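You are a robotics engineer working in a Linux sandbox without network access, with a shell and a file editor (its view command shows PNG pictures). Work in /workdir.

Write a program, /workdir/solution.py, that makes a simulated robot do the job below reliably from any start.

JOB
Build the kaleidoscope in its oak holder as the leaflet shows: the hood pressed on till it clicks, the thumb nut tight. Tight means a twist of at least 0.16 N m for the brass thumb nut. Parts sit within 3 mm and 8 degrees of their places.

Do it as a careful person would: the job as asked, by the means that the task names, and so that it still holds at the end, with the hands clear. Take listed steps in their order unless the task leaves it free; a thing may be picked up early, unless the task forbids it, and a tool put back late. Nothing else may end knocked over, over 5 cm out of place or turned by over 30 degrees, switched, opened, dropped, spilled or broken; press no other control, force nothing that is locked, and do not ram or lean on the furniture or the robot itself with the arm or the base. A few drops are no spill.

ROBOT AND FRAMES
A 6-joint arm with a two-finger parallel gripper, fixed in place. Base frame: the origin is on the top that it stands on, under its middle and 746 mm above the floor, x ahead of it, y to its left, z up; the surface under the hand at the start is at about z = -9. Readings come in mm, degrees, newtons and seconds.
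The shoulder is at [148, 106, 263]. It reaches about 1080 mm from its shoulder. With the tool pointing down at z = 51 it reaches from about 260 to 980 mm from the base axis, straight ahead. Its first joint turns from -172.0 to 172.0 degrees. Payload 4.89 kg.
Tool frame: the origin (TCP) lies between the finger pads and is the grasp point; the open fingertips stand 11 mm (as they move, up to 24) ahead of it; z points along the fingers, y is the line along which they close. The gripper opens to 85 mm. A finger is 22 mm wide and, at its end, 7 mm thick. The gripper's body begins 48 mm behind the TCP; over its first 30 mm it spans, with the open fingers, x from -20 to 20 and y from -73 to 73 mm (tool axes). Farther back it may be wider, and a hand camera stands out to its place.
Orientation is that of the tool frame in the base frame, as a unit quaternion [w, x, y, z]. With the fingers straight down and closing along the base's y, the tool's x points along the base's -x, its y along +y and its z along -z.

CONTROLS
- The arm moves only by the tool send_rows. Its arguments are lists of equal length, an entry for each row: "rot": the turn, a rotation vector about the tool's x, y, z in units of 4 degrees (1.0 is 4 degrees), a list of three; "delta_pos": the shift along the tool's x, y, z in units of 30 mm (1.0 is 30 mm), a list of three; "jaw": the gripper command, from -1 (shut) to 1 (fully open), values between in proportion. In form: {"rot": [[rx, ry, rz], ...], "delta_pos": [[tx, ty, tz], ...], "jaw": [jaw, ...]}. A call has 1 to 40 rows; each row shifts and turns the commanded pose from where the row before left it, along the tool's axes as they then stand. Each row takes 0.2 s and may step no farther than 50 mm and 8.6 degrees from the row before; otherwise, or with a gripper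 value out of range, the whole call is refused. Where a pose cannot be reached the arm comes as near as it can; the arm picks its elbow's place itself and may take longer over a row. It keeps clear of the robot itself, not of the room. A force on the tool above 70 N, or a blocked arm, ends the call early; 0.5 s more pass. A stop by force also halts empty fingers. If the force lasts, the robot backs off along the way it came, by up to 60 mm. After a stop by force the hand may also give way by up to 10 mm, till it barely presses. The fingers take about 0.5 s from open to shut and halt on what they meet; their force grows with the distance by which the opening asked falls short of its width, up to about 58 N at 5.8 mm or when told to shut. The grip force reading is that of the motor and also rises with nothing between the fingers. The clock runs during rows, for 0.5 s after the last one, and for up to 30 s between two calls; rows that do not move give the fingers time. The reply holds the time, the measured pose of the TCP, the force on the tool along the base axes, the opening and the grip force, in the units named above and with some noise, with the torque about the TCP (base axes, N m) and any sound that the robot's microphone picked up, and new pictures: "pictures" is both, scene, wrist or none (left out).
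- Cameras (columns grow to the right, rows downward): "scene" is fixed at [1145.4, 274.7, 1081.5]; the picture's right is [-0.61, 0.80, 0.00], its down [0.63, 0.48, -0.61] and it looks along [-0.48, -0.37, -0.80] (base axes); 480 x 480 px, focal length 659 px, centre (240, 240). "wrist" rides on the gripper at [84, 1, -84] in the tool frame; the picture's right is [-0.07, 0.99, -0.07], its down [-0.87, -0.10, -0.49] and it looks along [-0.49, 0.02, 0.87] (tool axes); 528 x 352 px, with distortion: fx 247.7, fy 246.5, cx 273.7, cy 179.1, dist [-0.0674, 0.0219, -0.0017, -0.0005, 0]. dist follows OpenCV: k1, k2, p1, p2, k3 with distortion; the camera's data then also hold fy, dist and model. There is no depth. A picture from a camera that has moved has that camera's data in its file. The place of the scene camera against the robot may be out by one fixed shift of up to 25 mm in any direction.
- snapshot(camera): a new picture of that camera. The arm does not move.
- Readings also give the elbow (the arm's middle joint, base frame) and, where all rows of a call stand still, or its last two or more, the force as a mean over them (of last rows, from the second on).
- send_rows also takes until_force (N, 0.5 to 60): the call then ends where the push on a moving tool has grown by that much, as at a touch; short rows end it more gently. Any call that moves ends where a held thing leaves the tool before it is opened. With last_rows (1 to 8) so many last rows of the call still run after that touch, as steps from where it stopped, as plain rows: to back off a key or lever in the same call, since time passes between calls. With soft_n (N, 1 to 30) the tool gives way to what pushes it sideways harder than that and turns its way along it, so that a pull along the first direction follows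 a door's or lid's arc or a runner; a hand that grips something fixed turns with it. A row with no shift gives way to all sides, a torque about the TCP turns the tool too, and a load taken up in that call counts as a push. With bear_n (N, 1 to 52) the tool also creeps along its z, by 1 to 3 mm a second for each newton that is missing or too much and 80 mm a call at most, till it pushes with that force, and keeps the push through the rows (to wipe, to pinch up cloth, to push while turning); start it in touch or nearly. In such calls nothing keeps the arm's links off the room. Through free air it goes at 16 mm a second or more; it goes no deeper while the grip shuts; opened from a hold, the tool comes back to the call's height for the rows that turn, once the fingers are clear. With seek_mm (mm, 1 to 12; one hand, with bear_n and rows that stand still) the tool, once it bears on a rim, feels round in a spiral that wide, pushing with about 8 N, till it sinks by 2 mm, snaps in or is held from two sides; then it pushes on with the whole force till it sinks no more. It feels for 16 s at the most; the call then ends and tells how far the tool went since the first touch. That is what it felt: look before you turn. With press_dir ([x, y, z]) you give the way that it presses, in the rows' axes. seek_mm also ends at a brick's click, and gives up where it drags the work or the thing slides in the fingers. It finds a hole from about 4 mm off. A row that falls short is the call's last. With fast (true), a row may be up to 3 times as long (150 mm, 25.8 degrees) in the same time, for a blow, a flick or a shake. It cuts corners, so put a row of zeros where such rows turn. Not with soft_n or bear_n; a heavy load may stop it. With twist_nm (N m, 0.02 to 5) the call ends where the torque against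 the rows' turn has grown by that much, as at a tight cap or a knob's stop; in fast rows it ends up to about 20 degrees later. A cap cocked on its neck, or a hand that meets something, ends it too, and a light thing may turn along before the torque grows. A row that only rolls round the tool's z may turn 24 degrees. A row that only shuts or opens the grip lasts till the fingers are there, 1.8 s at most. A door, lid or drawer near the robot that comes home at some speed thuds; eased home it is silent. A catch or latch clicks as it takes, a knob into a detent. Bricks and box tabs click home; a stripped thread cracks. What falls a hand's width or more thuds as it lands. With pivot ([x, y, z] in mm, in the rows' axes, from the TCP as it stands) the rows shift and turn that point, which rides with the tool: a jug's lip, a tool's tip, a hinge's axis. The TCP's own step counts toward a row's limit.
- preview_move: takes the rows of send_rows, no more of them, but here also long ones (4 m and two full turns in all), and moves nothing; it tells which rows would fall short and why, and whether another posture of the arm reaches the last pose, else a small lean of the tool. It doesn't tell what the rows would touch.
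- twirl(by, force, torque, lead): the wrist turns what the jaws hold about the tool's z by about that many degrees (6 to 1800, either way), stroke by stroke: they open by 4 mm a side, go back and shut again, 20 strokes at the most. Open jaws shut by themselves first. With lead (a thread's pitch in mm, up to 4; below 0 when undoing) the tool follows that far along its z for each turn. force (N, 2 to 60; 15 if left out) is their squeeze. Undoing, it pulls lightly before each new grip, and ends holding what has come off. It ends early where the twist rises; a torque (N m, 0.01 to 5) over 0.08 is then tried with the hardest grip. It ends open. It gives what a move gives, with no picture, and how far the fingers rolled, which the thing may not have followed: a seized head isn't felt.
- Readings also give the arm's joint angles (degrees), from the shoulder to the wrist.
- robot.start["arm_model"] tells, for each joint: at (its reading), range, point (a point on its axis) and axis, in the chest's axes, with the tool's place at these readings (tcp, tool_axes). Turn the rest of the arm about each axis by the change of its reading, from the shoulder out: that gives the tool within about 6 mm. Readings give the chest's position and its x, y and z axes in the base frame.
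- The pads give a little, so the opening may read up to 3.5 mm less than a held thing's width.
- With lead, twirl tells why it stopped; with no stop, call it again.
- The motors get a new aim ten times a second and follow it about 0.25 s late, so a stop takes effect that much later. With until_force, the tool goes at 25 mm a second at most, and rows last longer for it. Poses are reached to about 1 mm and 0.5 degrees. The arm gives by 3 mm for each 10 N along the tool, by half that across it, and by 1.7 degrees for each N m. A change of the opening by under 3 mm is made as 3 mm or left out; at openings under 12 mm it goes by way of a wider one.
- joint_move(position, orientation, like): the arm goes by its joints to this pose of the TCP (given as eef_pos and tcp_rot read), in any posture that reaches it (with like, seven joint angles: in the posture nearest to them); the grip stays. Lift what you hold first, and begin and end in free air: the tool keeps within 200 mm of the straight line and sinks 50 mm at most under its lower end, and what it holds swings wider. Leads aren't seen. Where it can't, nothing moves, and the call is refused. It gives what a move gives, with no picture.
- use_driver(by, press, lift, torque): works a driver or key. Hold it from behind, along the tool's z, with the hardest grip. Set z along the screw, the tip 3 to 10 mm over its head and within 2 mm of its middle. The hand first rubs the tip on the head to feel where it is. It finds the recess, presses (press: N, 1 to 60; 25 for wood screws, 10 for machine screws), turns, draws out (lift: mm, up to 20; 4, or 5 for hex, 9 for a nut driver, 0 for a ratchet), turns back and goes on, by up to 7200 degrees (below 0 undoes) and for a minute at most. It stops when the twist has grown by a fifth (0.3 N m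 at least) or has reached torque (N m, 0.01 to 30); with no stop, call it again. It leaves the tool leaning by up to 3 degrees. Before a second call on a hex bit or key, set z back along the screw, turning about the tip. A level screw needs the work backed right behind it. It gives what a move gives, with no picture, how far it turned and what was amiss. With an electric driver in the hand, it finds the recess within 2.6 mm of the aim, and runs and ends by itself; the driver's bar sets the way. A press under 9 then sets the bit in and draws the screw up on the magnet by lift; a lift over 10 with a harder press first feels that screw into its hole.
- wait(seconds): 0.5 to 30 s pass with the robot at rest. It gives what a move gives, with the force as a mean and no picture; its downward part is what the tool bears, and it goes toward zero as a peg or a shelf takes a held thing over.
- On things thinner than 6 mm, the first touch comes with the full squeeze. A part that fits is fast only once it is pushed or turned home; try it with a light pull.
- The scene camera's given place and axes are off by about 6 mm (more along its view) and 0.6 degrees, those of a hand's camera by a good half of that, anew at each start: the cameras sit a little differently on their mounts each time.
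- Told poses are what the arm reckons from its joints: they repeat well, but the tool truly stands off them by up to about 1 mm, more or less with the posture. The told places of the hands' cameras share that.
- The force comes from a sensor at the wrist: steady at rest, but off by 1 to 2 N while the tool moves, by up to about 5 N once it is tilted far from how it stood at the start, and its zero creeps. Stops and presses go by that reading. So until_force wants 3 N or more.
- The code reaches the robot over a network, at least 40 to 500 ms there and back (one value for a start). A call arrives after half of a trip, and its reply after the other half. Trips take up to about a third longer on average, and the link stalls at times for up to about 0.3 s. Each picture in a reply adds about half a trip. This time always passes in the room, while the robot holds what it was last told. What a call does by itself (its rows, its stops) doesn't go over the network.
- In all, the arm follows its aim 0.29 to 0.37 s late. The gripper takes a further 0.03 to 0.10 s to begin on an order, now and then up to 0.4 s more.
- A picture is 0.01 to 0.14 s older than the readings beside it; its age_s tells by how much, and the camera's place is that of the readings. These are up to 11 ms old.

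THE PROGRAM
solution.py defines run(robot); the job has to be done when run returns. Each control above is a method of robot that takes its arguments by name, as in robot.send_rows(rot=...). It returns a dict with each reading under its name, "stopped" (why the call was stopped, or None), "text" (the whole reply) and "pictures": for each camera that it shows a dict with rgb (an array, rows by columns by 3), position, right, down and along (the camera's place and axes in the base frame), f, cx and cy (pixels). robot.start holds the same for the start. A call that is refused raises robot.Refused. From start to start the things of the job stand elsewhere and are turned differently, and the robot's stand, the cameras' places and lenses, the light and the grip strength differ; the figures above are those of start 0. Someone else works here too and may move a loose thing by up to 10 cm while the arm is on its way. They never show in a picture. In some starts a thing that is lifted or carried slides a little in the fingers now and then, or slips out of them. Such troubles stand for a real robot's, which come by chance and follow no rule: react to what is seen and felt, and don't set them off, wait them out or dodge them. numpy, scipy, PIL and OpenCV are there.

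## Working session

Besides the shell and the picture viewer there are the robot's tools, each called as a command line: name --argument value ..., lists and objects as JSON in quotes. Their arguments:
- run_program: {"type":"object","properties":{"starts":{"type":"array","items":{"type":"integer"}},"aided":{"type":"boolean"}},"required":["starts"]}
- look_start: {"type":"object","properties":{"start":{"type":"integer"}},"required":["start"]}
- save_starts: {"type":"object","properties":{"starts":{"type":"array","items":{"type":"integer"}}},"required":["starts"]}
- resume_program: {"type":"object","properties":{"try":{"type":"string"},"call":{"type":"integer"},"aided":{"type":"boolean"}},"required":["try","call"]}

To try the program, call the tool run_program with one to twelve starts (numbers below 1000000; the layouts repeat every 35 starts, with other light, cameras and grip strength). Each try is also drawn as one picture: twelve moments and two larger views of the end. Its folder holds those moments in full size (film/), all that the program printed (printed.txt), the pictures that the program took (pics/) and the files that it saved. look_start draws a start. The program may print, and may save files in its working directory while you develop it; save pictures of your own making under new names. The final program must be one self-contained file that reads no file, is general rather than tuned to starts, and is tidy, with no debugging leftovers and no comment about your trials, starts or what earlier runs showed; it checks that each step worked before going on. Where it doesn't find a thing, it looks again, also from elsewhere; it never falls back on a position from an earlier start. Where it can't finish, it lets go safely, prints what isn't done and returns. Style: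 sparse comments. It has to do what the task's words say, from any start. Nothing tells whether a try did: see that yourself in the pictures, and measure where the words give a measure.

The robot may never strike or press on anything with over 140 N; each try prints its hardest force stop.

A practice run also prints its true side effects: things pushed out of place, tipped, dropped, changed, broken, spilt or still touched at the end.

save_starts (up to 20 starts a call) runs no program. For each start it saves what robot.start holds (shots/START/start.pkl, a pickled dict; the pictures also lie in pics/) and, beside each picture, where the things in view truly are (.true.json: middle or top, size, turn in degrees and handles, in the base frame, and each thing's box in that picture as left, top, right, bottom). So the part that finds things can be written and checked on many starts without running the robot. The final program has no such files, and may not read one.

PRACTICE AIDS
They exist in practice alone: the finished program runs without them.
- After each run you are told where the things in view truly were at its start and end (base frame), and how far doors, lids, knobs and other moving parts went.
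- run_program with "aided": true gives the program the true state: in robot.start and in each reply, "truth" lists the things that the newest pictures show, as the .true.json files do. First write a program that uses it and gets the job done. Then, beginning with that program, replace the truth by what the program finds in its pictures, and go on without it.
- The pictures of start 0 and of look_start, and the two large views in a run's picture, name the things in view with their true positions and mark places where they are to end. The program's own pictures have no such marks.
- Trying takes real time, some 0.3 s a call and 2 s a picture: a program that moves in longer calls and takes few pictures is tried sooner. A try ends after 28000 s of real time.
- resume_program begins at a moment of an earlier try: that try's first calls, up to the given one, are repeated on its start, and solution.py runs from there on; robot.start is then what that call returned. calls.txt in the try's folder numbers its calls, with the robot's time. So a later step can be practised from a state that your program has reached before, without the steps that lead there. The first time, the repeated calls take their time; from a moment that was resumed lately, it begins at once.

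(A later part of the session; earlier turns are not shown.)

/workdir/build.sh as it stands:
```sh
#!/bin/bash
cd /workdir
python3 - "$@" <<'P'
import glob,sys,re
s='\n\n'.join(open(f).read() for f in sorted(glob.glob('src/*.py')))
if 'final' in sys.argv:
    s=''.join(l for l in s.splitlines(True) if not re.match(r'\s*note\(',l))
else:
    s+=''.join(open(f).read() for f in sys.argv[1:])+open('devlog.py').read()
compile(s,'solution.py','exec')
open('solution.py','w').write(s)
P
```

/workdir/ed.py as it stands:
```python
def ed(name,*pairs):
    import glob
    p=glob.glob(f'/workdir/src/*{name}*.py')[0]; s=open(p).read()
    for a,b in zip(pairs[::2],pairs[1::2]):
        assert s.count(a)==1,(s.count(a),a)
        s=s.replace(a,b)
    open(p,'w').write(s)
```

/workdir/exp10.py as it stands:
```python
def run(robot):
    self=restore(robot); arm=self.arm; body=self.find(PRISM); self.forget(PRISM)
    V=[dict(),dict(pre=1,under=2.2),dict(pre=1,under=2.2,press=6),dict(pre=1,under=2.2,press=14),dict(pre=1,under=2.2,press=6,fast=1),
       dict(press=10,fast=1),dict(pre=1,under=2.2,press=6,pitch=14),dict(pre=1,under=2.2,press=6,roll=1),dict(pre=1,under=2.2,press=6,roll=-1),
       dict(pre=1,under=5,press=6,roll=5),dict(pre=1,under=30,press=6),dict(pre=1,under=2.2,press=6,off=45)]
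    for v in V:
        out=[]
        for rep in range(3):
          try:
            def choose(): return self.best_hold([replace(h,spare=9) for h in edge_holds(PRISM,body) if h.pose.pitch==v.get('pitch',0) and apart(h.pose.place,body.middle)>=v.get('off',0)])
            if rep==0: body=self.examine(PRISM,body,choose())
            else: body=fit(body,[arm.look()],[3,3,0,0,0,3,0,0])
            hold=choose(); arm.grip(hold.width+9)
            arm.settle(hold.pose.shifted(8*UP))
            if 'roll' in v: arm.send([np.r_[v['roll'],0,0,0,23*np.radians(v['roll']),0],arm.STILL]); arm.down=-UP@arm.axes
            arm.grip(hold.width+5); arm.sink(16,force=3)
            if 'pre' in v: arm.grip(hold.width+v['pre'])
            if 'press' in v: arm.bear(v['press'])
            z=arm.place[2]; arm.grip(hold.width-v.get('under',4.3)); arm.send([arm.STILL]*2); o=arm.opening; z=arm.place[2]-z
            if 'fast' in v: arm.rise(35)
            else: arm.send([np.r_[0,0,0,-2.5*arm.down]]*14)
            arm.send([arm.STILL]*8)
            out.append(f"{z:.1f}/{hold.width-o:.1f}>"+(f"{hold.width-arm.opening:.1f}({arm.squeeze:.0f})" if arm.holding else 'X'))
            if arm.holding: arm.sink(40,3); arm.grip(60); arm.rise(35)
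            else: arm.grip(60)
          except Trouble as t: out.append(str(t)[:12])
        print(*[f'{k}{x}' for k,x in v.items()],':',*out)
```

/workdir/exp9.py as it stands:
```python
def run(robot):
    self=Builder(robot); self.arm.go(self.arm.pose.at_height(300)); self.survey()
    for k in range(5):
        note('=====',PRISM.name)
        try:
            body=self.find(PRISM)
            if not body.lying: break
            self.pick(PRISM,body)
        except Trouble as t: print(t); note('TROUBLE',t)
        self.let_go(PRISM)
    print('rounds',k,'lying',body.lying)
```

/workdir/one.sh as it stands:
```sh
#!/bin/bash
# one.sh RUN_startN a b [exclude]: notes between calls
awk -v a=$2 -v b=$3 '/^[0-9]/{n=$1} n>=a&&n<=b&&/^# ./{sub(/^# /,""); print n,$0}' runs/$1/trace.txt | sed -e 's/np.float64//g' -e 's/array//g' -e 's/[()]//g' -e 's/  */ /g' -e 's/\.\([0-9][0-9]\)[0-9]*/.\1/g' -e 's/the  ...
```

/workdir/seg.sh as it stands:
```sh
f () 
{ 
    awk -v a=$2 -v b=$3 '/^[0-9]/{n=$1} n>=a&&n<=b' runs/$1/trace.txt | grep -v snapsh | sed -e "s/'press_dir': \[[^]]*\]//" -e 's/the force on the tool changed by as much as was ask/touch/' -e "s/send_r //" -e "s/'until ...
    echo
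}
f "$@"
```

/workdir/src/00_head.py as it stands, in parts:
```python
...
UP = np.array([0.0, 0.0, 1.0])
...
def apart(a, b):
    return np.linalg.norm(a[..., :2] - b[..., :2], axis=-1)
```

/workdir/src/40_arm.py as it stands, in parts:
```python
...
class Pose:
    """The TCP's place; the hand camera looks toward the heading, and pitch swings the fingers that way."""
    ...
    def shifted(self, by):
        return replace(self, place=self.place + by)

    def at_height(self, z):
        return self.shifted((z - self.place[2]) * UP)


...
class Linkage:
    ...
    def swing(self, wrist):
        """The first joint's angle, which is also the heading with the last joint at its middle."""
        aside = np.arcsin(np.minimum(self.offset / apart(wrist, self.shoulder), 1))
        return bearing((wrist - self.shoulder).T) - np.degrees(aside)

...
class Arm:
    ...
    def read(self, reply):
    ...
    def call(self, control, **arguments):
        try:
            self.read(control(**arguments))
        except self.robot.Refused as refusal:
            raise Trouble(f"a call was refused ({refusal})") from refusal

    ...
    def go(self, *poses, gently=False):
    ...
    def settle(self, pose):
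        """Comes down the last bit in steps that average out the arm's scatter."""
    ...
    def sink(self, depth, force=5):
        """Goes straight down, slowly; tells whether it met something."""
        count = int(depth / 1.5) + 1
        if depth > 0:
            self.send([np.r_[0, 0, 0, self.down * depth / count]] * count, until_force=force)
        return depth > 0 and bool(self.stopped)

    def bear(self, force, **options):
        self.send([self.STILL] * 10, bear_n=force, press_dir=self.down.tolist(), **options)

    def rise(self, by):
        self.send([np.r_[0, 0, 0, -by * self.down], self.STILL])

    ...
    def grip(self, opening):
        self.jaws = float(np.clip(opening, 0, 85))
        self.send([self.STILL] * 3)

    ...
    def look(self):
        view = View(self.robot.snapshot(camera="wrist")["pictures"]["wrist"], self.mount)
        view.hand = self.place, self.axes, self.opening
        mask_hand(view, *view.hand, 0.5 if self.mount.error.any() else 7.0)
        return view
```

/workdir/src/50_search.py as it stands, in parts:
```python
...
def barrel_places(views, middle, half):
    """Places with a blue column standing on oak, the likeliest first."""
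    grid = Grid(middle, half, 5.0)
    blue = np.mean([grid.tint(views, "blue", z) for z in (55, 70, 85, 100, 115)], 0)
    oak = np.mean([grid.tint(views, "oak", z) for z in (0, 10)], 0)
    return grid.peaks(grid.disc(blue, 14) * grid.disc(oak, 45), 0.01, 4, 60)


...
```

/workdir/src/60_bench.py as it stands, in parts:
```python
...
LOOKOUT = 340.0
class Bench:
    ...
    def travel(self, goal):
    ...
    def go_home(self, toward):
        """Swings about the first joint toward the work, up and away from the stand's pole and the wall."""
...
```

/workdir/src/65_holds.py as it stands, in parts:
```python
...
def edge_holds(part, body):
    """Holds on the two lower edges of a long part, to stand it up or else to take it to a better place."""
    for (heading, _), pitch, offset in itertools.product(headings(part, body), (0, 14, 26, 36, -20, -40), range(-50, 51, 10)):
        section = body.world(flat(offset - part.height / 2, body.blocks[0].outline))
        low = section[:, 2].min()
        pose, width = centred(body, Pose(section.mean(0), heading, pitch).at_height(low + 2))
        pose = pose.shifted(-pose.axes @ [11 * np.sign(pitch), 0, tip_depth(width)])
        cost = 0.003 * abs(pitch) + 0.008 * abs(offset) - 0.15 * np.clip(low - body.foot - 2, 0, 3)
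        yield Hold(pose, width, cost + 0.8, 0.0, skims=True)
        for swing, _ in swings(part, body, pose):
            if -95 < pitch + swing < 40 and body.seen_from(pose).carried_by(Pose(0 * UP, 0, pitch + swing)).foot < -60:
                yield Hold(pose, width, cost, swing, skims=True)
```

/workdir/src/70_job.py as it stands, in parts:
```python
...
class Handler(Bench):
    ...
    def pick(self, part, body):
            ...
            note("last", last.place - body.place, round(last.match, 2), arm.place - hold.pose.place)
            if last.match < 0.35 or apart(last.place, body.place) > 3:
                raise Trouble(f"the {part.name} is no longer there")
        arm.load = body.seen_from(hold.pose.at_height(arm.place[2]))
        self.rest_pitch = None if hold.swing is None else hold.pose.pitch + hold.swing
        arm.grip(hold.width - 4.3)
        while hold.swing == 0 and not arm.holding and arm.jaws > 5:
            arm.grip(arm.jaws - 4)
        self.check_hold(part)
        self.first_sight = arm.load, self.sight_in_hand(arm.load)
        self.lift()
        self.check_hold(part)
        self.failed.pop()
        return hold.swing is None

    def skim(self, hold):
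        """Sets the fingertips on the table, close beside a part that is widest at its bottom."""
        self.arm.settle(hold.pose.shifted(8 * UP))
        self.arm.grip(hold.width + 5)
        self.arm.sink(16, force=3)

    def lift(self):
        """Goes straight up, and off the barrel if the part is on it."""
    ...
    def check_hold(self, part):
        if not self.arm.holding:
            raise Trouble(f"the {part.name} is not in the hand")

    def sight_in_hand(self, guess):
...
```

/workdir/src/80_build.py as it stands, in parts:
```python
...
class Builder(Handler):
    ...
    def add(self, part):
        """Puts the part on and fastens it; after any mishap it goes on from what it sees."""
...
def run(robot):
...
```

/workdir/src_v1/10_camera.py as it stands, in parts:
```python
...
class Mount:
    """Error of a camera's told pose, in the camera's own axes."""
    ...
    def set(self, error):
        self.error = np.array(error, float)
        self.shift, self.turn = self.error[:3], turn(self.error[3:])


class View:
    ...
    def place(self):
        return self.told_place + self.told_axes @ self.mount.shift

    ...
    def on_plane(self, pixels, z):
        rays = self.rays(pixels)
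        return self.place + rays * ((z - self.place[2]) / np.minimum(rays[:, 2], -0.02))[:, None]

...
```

View /workdir/tmp/a.png

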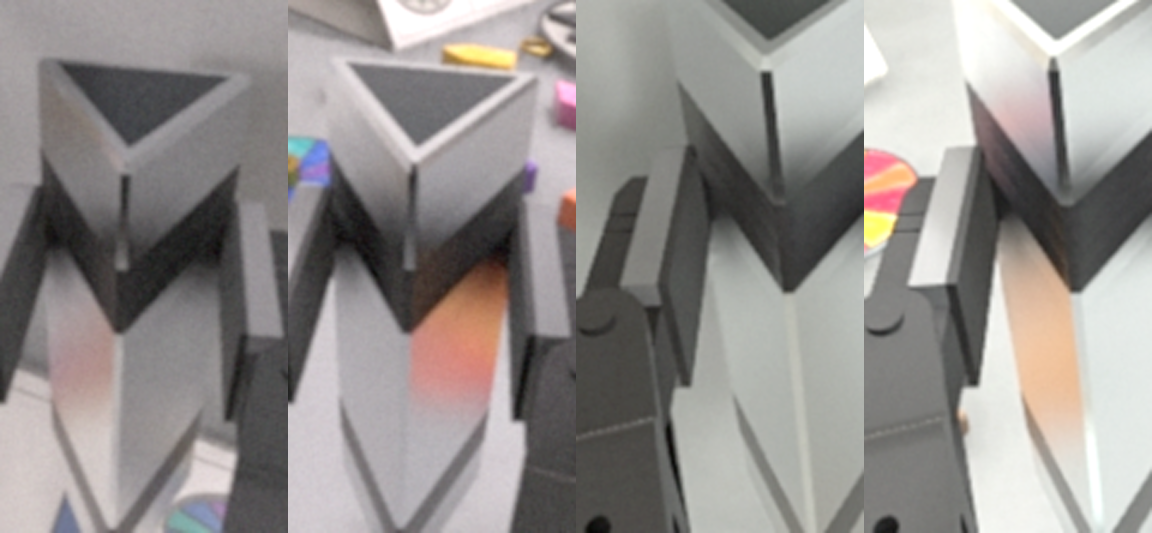

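```bash
cd /workdir; python3 - <<'P'
import re
s=open('exp10.py').read()
a=s.index('    V=['); b=s.index('    for v in V')
s=s[:a]+'''    V=[dict(under=6,press=10,fast=1),dict(under=6,press=20,fast=1),dict(pre=1,under=6,press=12,fast=1),dict(pre=1,under=6,press=25,fast=1),
       dict(pre=1,under=4,press=15,fast=1),dict(under=6,press=15,fast=1,pitch=14),dict(pre=1,under=6,press=15,fast=1,pitch=14),
       dict(under=6,press=15,fast=1,roll=1.5),dict(under=6,press=15,fast=1,roll=-1.5),dict(under=6,press=15,fast=1,off=38)]
'''+s[b:].replace('range(3)','range(5)').replace('''f"{z:.1f}/{hold.width-o:.1f}>"''','''f"{hold.width-o:.1f}>"''').replace('({arm.squeeze:.0f})','')
open('exp10.py','w').write(s)
P
python3 mkstate.py 038_start107 60 exp10.py
```

```text
(no output)
```

resume_program --try "030_start107" --call 98

```text
start 107: the program ran to its end; ended at 1495 s after 825 calls; force stops 2, the hardest at 70 N; side effects: none; picture: runs/041_start107/film.png
truly, at the start (base frame, mm): mirror prism middle [832.0, -239.0, 63.0], turned 58.0 degrees; long brass sleeve middle [601.0, -318.0, 8.0], turned -104.0 degrees; blue glass wheel middle [452.0, -161.0, 1.0], turned -113.0 degrees; black spacer middle [776.0, -288.0, -3.0], turned 49.0 degrees; red glass wheel middle [491.0, -347.0, 1.0], turned 115.0 degrees; brass end hood middle [598.0, -90.0, 3.0], turned -7.0 degrees; brass thumb nut middle [771.0, -387.0, 0.0], turned 144.0 degrees; kaleidoscope barrel middle [584.0, -252.0, 107.0], turned -178.0 degrees; kaleidoscope leaflet middle [593.0, -529.0, 132.0], turned -178.0 degrees; copper patina bottle middle [732.0, -167.0, 67.0], turned -163.0 degrees; pink glass lozenge middle [276.0, -403.0, 2.0], turned 139.0 degrees; purple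 glass petal middle [255.0, -314.0, 2.0], turned -125.0 degrees; orange glass petal middle [276.0, -215.0, 2.0], turned -128.0 degrees
truly, at the end (base frame, mm): mirror prism middle [948.0, -254.0, 2.0], turned 118.0 degrees; long brass sleeve middle [601.0, -318.0, 8.0], turned -104.0 degrees; blue glass wheel middle [452.0, -161.0, 1.0], turned -113.0 degrees; black spacer middle [776.0, -288.0, -3.0], turned 49.0 degrees; red glass wheel middle [491.0, -347.0, 1.0], turned 115.0 degrees; brass end hood middle [598.0, -90.0, 3.0], turned -7.0 degrees; grinder coolant bottle middle [926.0, -369.0, 67.0], turned 165.0 degrees; copper patina bottle middle [732.0, -167.0, 67.0], turned -163.0 degrees; kaleidoscope barrel middle [584.0, -252.0, 107.0], turned -178.0 degrees; kaleidoscope leaflet middle [593.0, -529.0, 132.0], turned -178.0 degrees
under6 press10 fast1 : 0.6>X 2.5>X 1.0>X 0.6>X 1.7>X
under6 press20 fast1 : 0.1>1.7 0.1>X 0.6>X 0.6>2.1 5.0>X
pre1 under6 press12 fast1 : 2.1>X 3.0>X 3.2>X 3.0>X 1.2>X
pre1 under6 press25 fast1 : 1.0>X 0.6>X 0.6>X 0.1>X 0.6>X
pre1 under4 press15 fast1 : 0.1>X 0.1>2.1 0.1>2.1 0.1>X 0.1>2.1
under6 press15 fast1 pitch14 : 1.0>X 0.6>X 0.6>X 0.6>X 0.6>X
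pre1 under6 press15 fast1 pitch14 : 1.7>X 0.6>X 0.6>X 0.6>X 1.0>X
under6 press15 fast1 roll1.5 : 1.7>X 1.2>X 1.0>X 2.1>X 2.5>X
under6 press15 fast1 roll-1.5 : 0.1>2.1 4.5>X 0.6>1.7 1.7>X 3.2>X
under6 press15 fast1 off38 : 0.6>X 0.6>1.7 0.6>X 0.6>2.1 0.6>2.1
```

```bash
cd /workdir; for r in 041_start107 036_start174; do grep -v '^#' runs/$r/trace.txt | grep -B2 -E 'row [0-9]+: (the )?force on the tool (went|rose|above|exceed)|above 70|too (high|large)|limit' | sed -e 's/T \[[^]]*\]//' -e "s/'press_dir': \[[^]]*\]//" | cut -c1-190 | head -8; done; grep -v '^#' runs/041_start107/trace.txt | grep -o 'stopped in row [0-9]*: .\{30\}' | sed 's/row [0-9]*//' | sort | uniq -c
```

```text
164 send_r 10 {'bear_n': 20, } 438.6 [904.8, -209.7, 13.2] F [-6.7, 0.5, 20.8]  o 46.0 6.2  
165 send_r 3  440.4 [906.0, -210.4, 14.3] F [-4.0, -2.2, 21.8]  o 41.1 59.3  
166 send_r 2  441.7 [906.2, -209.9, 19.0] F [-1.7, 1.4, 9.2]  o 36.7 18.0 stopped in row 2: the force on the tool passed its limit at 70 N (the  
--
688 send_r 11 {'until_force': 3} 1275.6 [934.2, -238.1, 14.1] F [-1.4, 0.7, 0.2]  o 46.9 0.1 stopped in row 9: the force on the tool changed by as much as was aske 
689 send_r 10 {'bear_n': 15, } 1278.2 [935.7, -240.6, 12.6] F [-3.0, -2.5, 14.2]  o 47.5 3.4  
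690 send_r 3  1280.0 [937.1, -240.4, 22.0] F [-1.3, 0.1, 6.0]  o 33.7 44.4 stopped in row 3: the force on the tool passed its limit at 70 N (the  
576 send_r 3  1463.4 [588.0, 215.7, 31.5] F [-0.2, -1.4, 0.3]  o 43.3 0.0  
577 send_r 11 {'until_force': 3} 1466.3 [588.2, 215.9, 21.0] F [-0.6, -0.8, 1.6]  o 43.3 0.1 stopped in row 10: the force on the tool changed by as much as was ask 
578 send_r 3  1467.9 [588.2, 215.6, 21.5] F [0.1, -0.5, 2.4]  o 37.4 31.2 stopped in row 2: the force on the tool passed its limit at 70 N (the  
     60 stopped in : the force on the tool changed 
      2 stopped in : the force on the tool passed i
     40 stopped in : the held thing left the tool; 
```

```bash
cd /workdir && python3 - <<'P'
from ed import ed
ed('job','''        self.first_sight = arm.load, self.sight_in_hand(arm.load)
        self.lift()
''','''        self.first_sight = None if hold.skims else (arm.load, self.sight_in_hand(arm.load))
        if hold.skims:
            arm.rise(25)
        self.lift()
''','''        """Sets the fingertips on the table, close beside a part that is widest at its bottom."""
        self.arm.settle(hold.pose.shifted(8 * UP))
        self.arm.grip(hold.width + 5)
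        self.arm.sink(16, force=3)
''','''        """Sets the fingertips firmly on the table, close beside a part that is widest at its bottom."""
        arm = self.arm
        arm.settle(hold.pose.shifted(8 * UP))
        arm.grip(hold.width + 5)
        touched = arm.sink(16, force=3)
        arm.grip(hold.width + 1)
        if touched and arm.place[2] < hold.pose.place[2] + 1:
            arm.bear(15)
''','''        self.check_hold(part)
        gripped, first = self.first_sight
''','''        self.check_hold(part)
        if self.first_sight is None:
            return
        gripped, first = self.first_sight
''')
ed('holds','''        cost = 0.003 * abs(pitch) + 0.008 * abs(offset) - 0.15''','''        cost = 0.008 * abs(pitch) + 0.008 * abs(abs(offset) - 30) - 0.15''','.foot < -60:','.foot < -72:')
P
python3 - <<'P'
import pickle
L=pickle.load(open('/workdir/runs/036_start173/log.pkl','rb'))
n=0
for k,(name,kw,r) in enumerate(L):
    x=[v for q,v in r.items() if q.startswith('out of')]
    if x and k<310:
        n+=1
        if n<9: print(k,r['eef_pos'],r['joint angles'],x[0][:130])
P
./one.sh 036_start173 280 326 'doubt|weight' | tail -12
```

```text
18 [3.4, 411.1, 338.5] [80.1, -12.6, 0.0, 117.6, 107.2, 91.7, -142.5] row 8 (row 8: the arm would meet the robot's body; short by 12.0 mm and 1.0 degrees)
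19 [3.5, 411.0, 338.3] [80.0, -12.6, 0.0, 117.6, 107.1, 91.7, -142.5] row 2 (row 2: the arm would meet the robot's body; short by 12.0 mm and 1.0 degrees)
20 [3.5, 411.0, 338.3] [80.0, -12.6, 0.0, 117.6, 107.1, 91.7, -142.5] row 2 (row 2: the arm would meet the robot's body; short by 12.0 mm and 1.0 degrees)
34 [159.3, 369.8, 340.6] [55.0, -16.0, 0.0, 118.8, 101.5, 90.7, 140.9] row 7 (row 7: the arm would meet the robot's body; short by 8.0 mm and 2.0 degrees)
35 [159.3, 369.8, 340.6] [55.0, -16.0, 0.0, 118.8, 101.5, 90.8, 140.9] row 2 (row 2: the arm would meet the robot's body; short by 8.0 mm and 3.0 degrees)
36 [159.3, 369.8, 340.6] [55.0, -16.0, 0.0, 118.8, 101.5, 90.8, 140.9] row 2 (row 2: the arm would meet the robot's body; short by 8.0 mm and 3.0 degrees)
290 spot spacer [ 7.42, 505.64, 0.87], 0.89, [0., 0., 1.]
290 pose 0.99 [ 7., 506., 23.], 75, 0, None, 0.0
297 close 2 [0.15 0.49 0.29] [0. 0. 1.] 0.36 0.91
297 pose 1.24 [ 8., 506., 23.], 75, 0, None, 0.0
304 last [ 0.26 -0.05 0. ] 0.8 [ 0.12 0.28 -0.18]
306 in hand [ 1.04 0.19 -0.94] -0.36 0.95
312 lean [ 0.15 -0.07] 89 [-0.17 -0.56] 0.77
315 in hand [-0.54 0.35 -0.11] 0.34 0.77
320 sunk spacer 24.6 [-0.12 0.16]
321 seek -0.3 [1.75 0.49]
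```

View /workdir/runs/036_start173/film/00_0s.png

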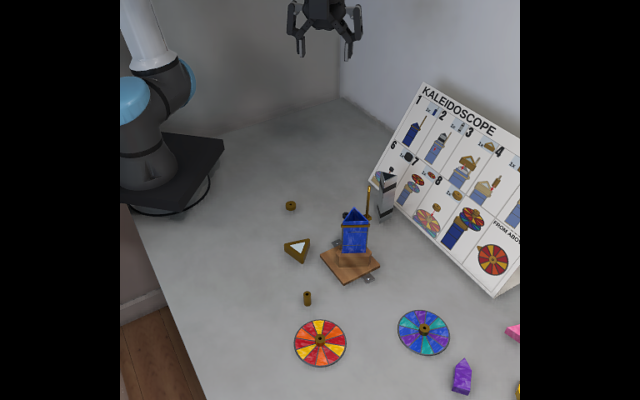

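```bash
cd /workdir; grep -l "would meet" runs/*/trace.txt | tr '\n' ' '; python3 - <<'P'
import pickle,glob,numpy as np,subprocess
fs=subprocess.run('grep -l "would meet" /workdir/runs/*/trace.txt',shell=True,capture_output=True,text=True).stdout.split()
seen=set()
def elbow(q):
    a=np.radians(q[0]); b=np.radians(q[1]); r=np.array([np.cos(a),np.sin(a),0]); c=np.array([-np.sin(a),np.cos(a),0])
    return np.array([60,0,263])+138*c+425*(np.sin(b)*r+np.array([0,0,np.cos(b)]))
for f in fs:
    L=pickle.load(open(f.replace('trace.txt','log.pkl'),'rb'))
    for k,(name,kw,r) in enumerate(L):
        x=[v for q,v in r.items() if q.startswith('out of')]
        if x and 'would meet' in x[0]:
            q=r['joint angles']; key=(f,round(q[0]/2),round(q[1]/2))
            if key not in seen:
                seen.add(key); print(f.split('/')[3],k,np.round(r['eef_pos']),np.round(q)[[0,1,3,4,5,6]],elbow(q).round(),x[0][x[0].index('would'):][11:30])
P
```

```text
runs/007_start20/trace.txt runs/012_start62/trace.txt runs/029_start126/trace.txt runs/036_start161/trace.txt runs/036_start173/trace.txt 007_start20 234 [ -60. -662.  340.] [-109.   23.   78.  104.   96.   68.] [ 134. -205.  653.] the robot's body; s
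012_start62 329 [ 142. -274.  341.] [-113.  -34.  128.   85.   78.   54.] [279. 162. 617.] the robot's body; s
029_start126 3 [-150. -747.  320.] [-116.   40.   54.   94.   90. -116.] [  66. -306.  589.] the robot's body; s
036_start161 3 [-151. -540.  487.] [-125.   48.   14.  242.  -90.   55.] [  -7. -339.  546.] the robot's body; s
036_start173 18 [  3. 411. 338.] [  80.  -13.  118.  107.   92. -142.] [-92. -68. 678.] the robot's body; s
036_start173 34 [159. 370. 341.] [ 55. -16. 119. 102.  91. 141.] [-120.  -17.  672.] the robot's body; s
036_start173 395 [-69. 356. 340.] [ 94.  -8. 111.  90.  97. -28.] [-74. -70. 684.] the robot's body; s
036_start173 402 [  9. 368. 262.] [ 77. -14. 129. 114.  90.  -5.] [-97. -65. 676.] the robot's body; s
036_start173 483 [  9. 368. 262.] [ 77. -13. 129. 114.  90.  -5.] [-96. -64. 677.] the robot's body; s
```

```bash
cd /workdir && python3 - <<'P'
from ed import ed
ed('arm','''                 (end, elbow, 16, 63))''','''                 (end, elbow, 16, 63), (elbow + 22 * across, elbow + 140 * across, 4, 84))''',
'''        unwound = reply["joint angles"][0] - reply["joint angles"][-1]
''','''        unwound = reply["joint angles"][0] - reply["joint angles"][-1]
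        self.wrist_flipped = reply["joint angles"][-2] < 0
''','''    def settle(self, pose):''','''    def unfold(self, pose):
        """Goes by the joints, into the posture that the linkage stands for."""
        x, y, z, w = Rotation.from_matrix(pose.axes).as_quat().tolist()
        self.call(self.robot.joint_move, position=pose.place.tolist(), orientation=[w, x, y, z],
                  like=[float(pose.heading), 5, 0, 90, 95, 90, 0])

    def settle(self, pose):''')
ed('bench','''        self.room.home = way[-1]
        with suppress(Trouble):
            arm.go(*(replace(arm.pose, place=place).at_height(LOOKOUT) for place in way))
''','''        home = self.room.home = way[-1]
        for height in (440, 520, 380):
            with suppress(Trouble):
                arm.go(*(replace(arm.pose, place=place).at_height(max(LOOKOUT, arm.place[2])) for place in way))
            with suppress(Trouble):
                if arm.wrist_flipped or apart(arm.place, home) > 20:
                    arm.unfold(Pose(home, self.linkage.swing(home)).at_height(height))
                return
''')
ed('job','''        self.travel(hover)
        views = [arm.look()]
''','''        self.failed.append(hold.pose)
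        self.travel(hover)
        self.failed.pop()
        views = [arm.look()]
''')
P
cat > exp11.py <<'P'

def run(robot):
    self=Builder(robot); arm=self.arm
    scene = View(self.robot.snapshot(camera="scene")["pictures"]["scene"], Mount())
    middle = scene.on_plane([scene.centre], 0)[0]
    self.go_home(barrel_places([scene], middle, 500)[0])
    for n,kw,r in robot.log[2:]: print(n,r['time_s'],r['eef_pos'],r['joint angles'],r['stopped'])
P
./build.sh exp11.py
```

```text
(no output)
```

run_program --starts '[161,1001]' --aided true

```text
start 161: the program ran to its end; ended at 9 s after 3 calls; force stops 0; side effects: none; picture: runs/042_start161/film.png
truly, at the start (base frame, mm): mirror prism middle [236.0, -844.0, 59.0], turned 105.0 degrees; long brass sleeve middle [328.0, -901.0, 13.0], turned -32.0 degrees; blue glass wheel middle [209.0, -510.0, 7.0], turned -135.0 degrees; black spacer middle [467.0, -804.0, 3.0], turned 60.0 degrees; red glass wheel middle [364.0, -598.0, 7.0], turned -77.0 degrees; brass end hood middle [134.0, -686.0, 9.0], turned -119.0 degrees; brass thumb nut middle [204.0, -776.0, 6.0], turned -56.0 degrees
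truly, at the end (base frame, mm): mirror prism middle [236.0, -844.0, 59.0], turned 105.0 degrees; long brass sleeve middle [328.0, -901.0, 13.0], turned -32.0 degrees; blue glass wheel middle [209.0, -510.0, 7.0], turned -135.0 degrees; black spacer middle [467.0, -804.0, 3.0], turned 60.0 degrees; red glass wheel middle [364.0, -598.0, 7.0], turned -77.0 degrees; brass end hood middle [134.0, -686.0, 9.0], turned -119.0 degrees; brass thumb nut middle [204.0, -776.0, 6.0], turned -56.0 degrees; kaleidoscope barrel middle [229.0, -678.0, 95.0], turned 132.0 degrees
send_rows 3.9 [227.0, -534.4, 487.5] [-86.4, 41.3, 0.0, 26.6, 247.9, -90.1, 93.5] None
joint_move 8.5 [227.0, -533.9, 440.2] [-86.5, 6.8, 0.0, 83.6, 90.6, 90.0, 0.0] None

start 1001: the program ran to its end; ended at 11 s after 3 calls; force stops 0; side effects: none; picture: runs/042_start1001/film.png
truly, at the start (base frame, mm): mirror prism middle [236.0, -844.0, 59.0], turned 105.0 degrees; long brass sleeve middle [328.0, -901.0, 13.0], turned -32.0 degrees; blue glass wheel middle [209.0, -510.0, 7.0], turned -135.0 degrees; black spacer middle [467.0, -804.0, 3.0], turned 60.0 degrees; red glass wheel middle [364.0, -598.0, 7.0], turned -77.0 degrees; brass end hood middle [134.0, -686.0, 9.0], turned -119.0 degrees; brass thumb nut middle [204.0, -776.0, 6.0], turned -56.0 degrees; rose window leaflet middle [-360.0, -464.0, 118.0], turned 132.0 degrees
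truly, at the end (base frame, mm): mirror prism middle [236.0, -844.0, 59.0], turned 105.0 degrees; long brass sleeve middle [328.0, -901.0, 13.0], turned -32.0 degrees; blue glass wheel middle [209.0, -510.0, 7.0], turned -135.0 degrees; black spacer middle [467.0, -804.0, 3.0], turned 60.0 degrees; red glass wheel middle [364.0, -598.0, 7.0], turned -77.0 degrees; brass end hood middle [134.0, -686.0, 9.0], turned -119.0 degrees; brass thumb nut middle [204.0, -776.0, 6.0], turned -56.0 degrees; kaleidoscope barrel middle [229.0, -678.0, 95.0], turned 132.0 degrees
send_rows 4.8 [220.5, -536.9, 489.5] [-87.2, 41.5, 0.0, 26.0, 247.6, -90.1, 92.8] None
joint_move 11.1 [220.3, -536.2, 439.9] [-87.1, 7.0, 0.0, 83.4, 90.4, 90.3, 0.2] None
```

```bash
cd /workdir && python3 - <<'P'
from ed import ed
ed('bench','''        for height in (440, 520, 380):
            with suppress(Trouble):
                arm.go(*(replace(arm.pose, place=place).at_height(max(LOOKOUT, arm.place[2])) for place in way))
            with suppress(Trouble):
                if arm.wrist_flipped or apart(arm.place, home) > 20:
                    arm.unfold(Pose(home, self.linkage.swing(home)).at_height(height))
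                return
''','''        with suppress(Trouble):
            arm.go(*(replace(arm.pose, place=place).at_height(max(LOOKOUT, arm.place[2])) for place in way))
        for height in (440, 520, 380):
            if arm.wrist_flipped or apart(arm.place, home) > 100:
                with suppress(Trouble):
                    arm.unfold(Pose(home, self.linkage.swing(home)).at_height(height))
''')
P
python3 mkstate.py 036_start174 79 && echo ok
```

```text
ok
```

resume_program --try "036_start174" --call 79

```text
start 174: the program ran to its end; ended at 659 s after 199 calls; force stops 0; side effects: none; picture: runs/043_start174/film.png
truly, at the start (base frame, mm): mirror prism middle [838.0, 334.0, 62.0], turned -129.0 degrees; long brass sleeve middle [581.0, 362.0, 13.0], turned -14.0 degrees; blue glass wheel middle [653.0, 77.0, 6.0], turned -21.0 degrees; black spacer middle [911.0, 426.0, 3.0], turned 92.0 degrees; red glass wheel middle [487.0, 239.0, 6.0], turned -126.0 degrees; brass end hood middle [792.0, 149.0, 8.0], turned 152.0 degrees; grinder coolant bottle middle [361.0, 175.0, 67.0], turned -20.0 degrees
truly, at the end (base frame, mm): mirror prism middle [744.0, 268.0, 75.0], turned -80.0 degrees; long brass sleeve middle [581.0, 362.0, 13.0], turned -14.0 degrees; blue glass wheel middle [653.0, 77.0, 6.0], turned -21.0 degrees; black spacer middle [911.0, 426.0, 3.0], turned 92.0 degrees; red glass wheel middle [487.0, 239.0, 6.0], turned -126.0 degrees; brass end hood middle [792.0, 149.0, 8.0], turned 152.0 degrees; brass thumb nut middle [851.0, 197.0, 5.0], turned -10.0 degrees; kaleidoscope barrel middle [741.0, 266.0, 101.0], turned -140.0 degrees; kaleidoscope leaflet middle [992.0, 105.0, 134.0], turned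 -142.0 degrees; pink glass lozenge middle [619.0, -25.0, 9.0], turned -171.0 degrees; purple glass petal middle [538.0, 70.0, 8.0], turned -155.0 degrees; orange glass petal middle [481.0, 121.0, 8.0], turned -97.0 degrees; pink glass lozenge middle [466.0, 8.0, 9.0], turned -159.0 degrees; yellow glass petal middle [523.0, -65.0, 8.0], turned -113.0 degrees; teal glass lozenge middle [416.0, 85.0, 9.0], turned -116.0 degrees; grinder coolant bottle middle [361.0, 175.0, 67.0], turned -20.0 degrees
With the mirror prism: stopped in row 4: the held thing left the tool; the commanded pose is now the measured one.
While letting go of the mirror prism: stopped in row 13: the held thing left the tool; the commanded pose is now the measured one.
added mirror prism
```

```bash
cd /workdir && ./one.sh 043_start174 0 200 'doubt|route|weight|close|in hand' | cut -c1-100; f(){ ./seg.sh $1 $2 $3 200 | grep -v '^#' | grep -v wait | sed -e 's/stopped in row//' -e "s/{'bear_n'://" -e 's/T \[[^]]*\]//' | cut -c1-105; }; f 043_start174 30 37;  f 043_start174 66 76
```

```text
1 ===== mirror prism
14 spot mirror prism [899.86, 289.04, 9.9 ], 0.94, [ 0.8, -0.6, 0. ]
26 spot mirror prism [899.81, 289.06, 10.28], 0.95, [ 0.8, -0.6, 0. ]
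26 pose 0.95 [878., 305., 24.], -37, 0, -90.0, 0.0
33 pose 1.2 [878., 305., 24.], -37, 0, -90.0, 0.0
46 TROUBLE stopped in row 4: the held thing left the tool [878.3 305.4 71.8]
48 ===== mirror prism
61 spot mirror prism [902.54, 291.52, 10.24], 0.94, [ 0.85, -0.53, 0. ]
61 pose 0.78 [918., 282., 24.], 148, 0, -89.99, 0.08
68 pose 1.03 [918., 282., 25.], 148, 0, -89.99, 0.08
84 pose 1.54 [602., 290., 80.], 80, -90, None, -0.6
85 TROUBLE in let_go stopped in row 13: the held thing left the tool [778.3 326.4 236. ]
94 in place mirror prism [ 2.19 -1.39 11.32] 0.46
100 in place mirror prism [ 2.11 -1.45 10.98] 0.32
100 ===== mirror prism
113 spot mirror prism [820.74, 315.83, 9.95], 0.95, [ 0.37, -0.93, 0. ]
113 pose 0.84 [807., 349., 24.], -68, 0, -90.0, 0.08
120 pose 1.09 [808., 349., 24.], -68, 0, -90.0, 0.08
136 pose 1.58 [602., 211., 98.], 80, -90, None, -0.65
143 set down -0.06
146 ===== mirror prism
159 spot mirror prism [600.07, 199.98, 61.18], 0.77, [0., 0., 1.]
159 pose 0.98 [601., 205., 136.], -10, 0, None, 0.0
166 pose 1.23 [602., 205., 136.], -10, 0, None, 0.0
173 last [ 0.09 -0.37 0. ] 0.93 [-0.58 0.24 -0.36]
180 SLID [0.21 0.12 4.54]
187 sunk mirror prism -0.6 [ 0.04 -0.56]
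197 in place mirror prism [ 0.1 -1.16 -0.91] 0.94
197 ===== mirror prism
31 6 {7} 261.6 [925.7, 268.6, 79.9] F [-0.6, -0.9, 0.7]  o 58.5 0.1  
33 6 {7} 266.2 [878.9, 305.5, 70.3] F [0.0, -1.1, -0.1]  o 58.5 0.1  
34 3  268.9 [878.9, 305.4, 70.4] F [0.1, -1.2, 0.1]  o 58.5 0.0  
36 4 {7} 273.2 [877.8, 305.4, 36.4] F [0.7, -1.1, 1.7]  o 58.5 0.3  
37 2 {5} 274.6 [878.8, 305.0, 35.3] F [0.2, -1.1, 1.2]  o 58.5 0.1  

66 6 {7} 350.4 [867.3, 313.6, 80.1] F [0.4, -1.2, 0.8]  o 58.5 0.1  
68 6 {7} 354.9 [916.6, 281.5, 70.2] F [0.5, -0.7, 1.4]  o 58.5 0.0  
69 3  357.8 [916.6, 281.5, 70.2] F [0.2, -0.9, 1.2]  o 58.5 0.1  
71 4 {7} 362.3 [918.4, 281.8, 36.5] F [0.5, -0.8, 2.2]  o 58.5 0.1  
72 2 {5} 363.8 [918.7, 281.9, 35.7] F [0.2, -0.6, 1.6]  o 58.5 0.0  
73 2 {5} 365.3 [917.5, 282.3, 34.6] F [0.5, -1.1, 1.5]  o 58.5 0.1  
74 2 {5} 366.7 [917.6, 282.3, 32.4] F [0.3, -1.0, 1.7]  o 58.5 0.0  
75 3  369.0 [917.6, 282.3, 32.4] F [0.2, -0.9, 1.7]  o 43.3 0.0  
76 11 {3} 372.2 [917.6, 282.3, 20.8] F [-0.3, -1.1, 2.0]  o 43.3 0.0  11: touch 
```

```bash
cd /workdir && python3 - <<'P'
import pickle
def show(run,a,b):
    L=pickle.load(open(f'/workdir/runs/{run}/log.pkl','rb'))
    print(' | '.join(f"{r['time_s']%100:.0f}s z{r['eef_pos'][2]:.1f} {r['opening']} {r['grasp_force']:.0f}N" for n,kw,r in L[a:b+1] if 'opening' in r))
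show('043_start174',41,46); show('043_start174',76,85); show('043_start174',128,143)
show('036_start174',119,124); show('036_start174',154,172)
P
```

```text
82s z20.6 43.3 0N | 84s z21.1 39.4 0N | 88s z21.0 39.8 3N | 90s z21.4 37.8 39N | 91s z39.9 37.8 39N | 94s z71.8 32.8 0N
72s z20.8 43.3 0N | 74s z21.3 39.4 0N | 77s z21.2 39.8 2N | 79s z21.7 37.8 40N | 80s z38.8 37.4 39N | 83s z70.9 37.4 39N | 85s z70.8 37.4 39N | 88s z102.7 37.4 39N | 89s z102.6 37.4 38N | 93s z236.0 32.4 0N
90s z20.9 43.3 0N | 92s z21.4 39.4 0N | 95s z21.3 39.8 4N | 97s z21.5 37.8 39N | 98s z38.2 37.8 39N | 1s z70.7 37.8 39N | 3s z70.5 37.8 38N | 6s z102.8 37.8 38N | 7s z102.8 37.8 38N | 15s z234.4 37.8 38N | 21s z129.4 37.8 38N | 24s z106.2 37.8 37N | 25s z104.4 37.8 37N | 27s z103.0 37.8 37N | 28s z102.0 37.8 37N | 30s z97.6 37.4 37N
78s z20.7 43.3 0N | 80s z21.5 37.8 36N | 84s z52.4 37.8 36N | 85s z52.3 37.8 36N | 88s z80.8 33.1 0N
64s z20.9 43.3 0N | 66s z21.5 37.8 28N | 69s z52.7 37.8 28N | 70s z52.5 37.4 28N | 73s z84.9 37.4 28N | 75s z84.8 37.4 28N | 78s z116.9 37.4 27N | 80s z116.7 37.4 27N | 84s z148.6 37.4 27N | 85s z148.5 37.4 27N | 89s z180.9 37.4 27N | 90s z180.9 37.4 27N | 94s z213.0 37.4 26N | 95s z212.9 37.4 27N
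```

```bash
cd /workdir; ./build.sh && echo built
```

```text
built
```

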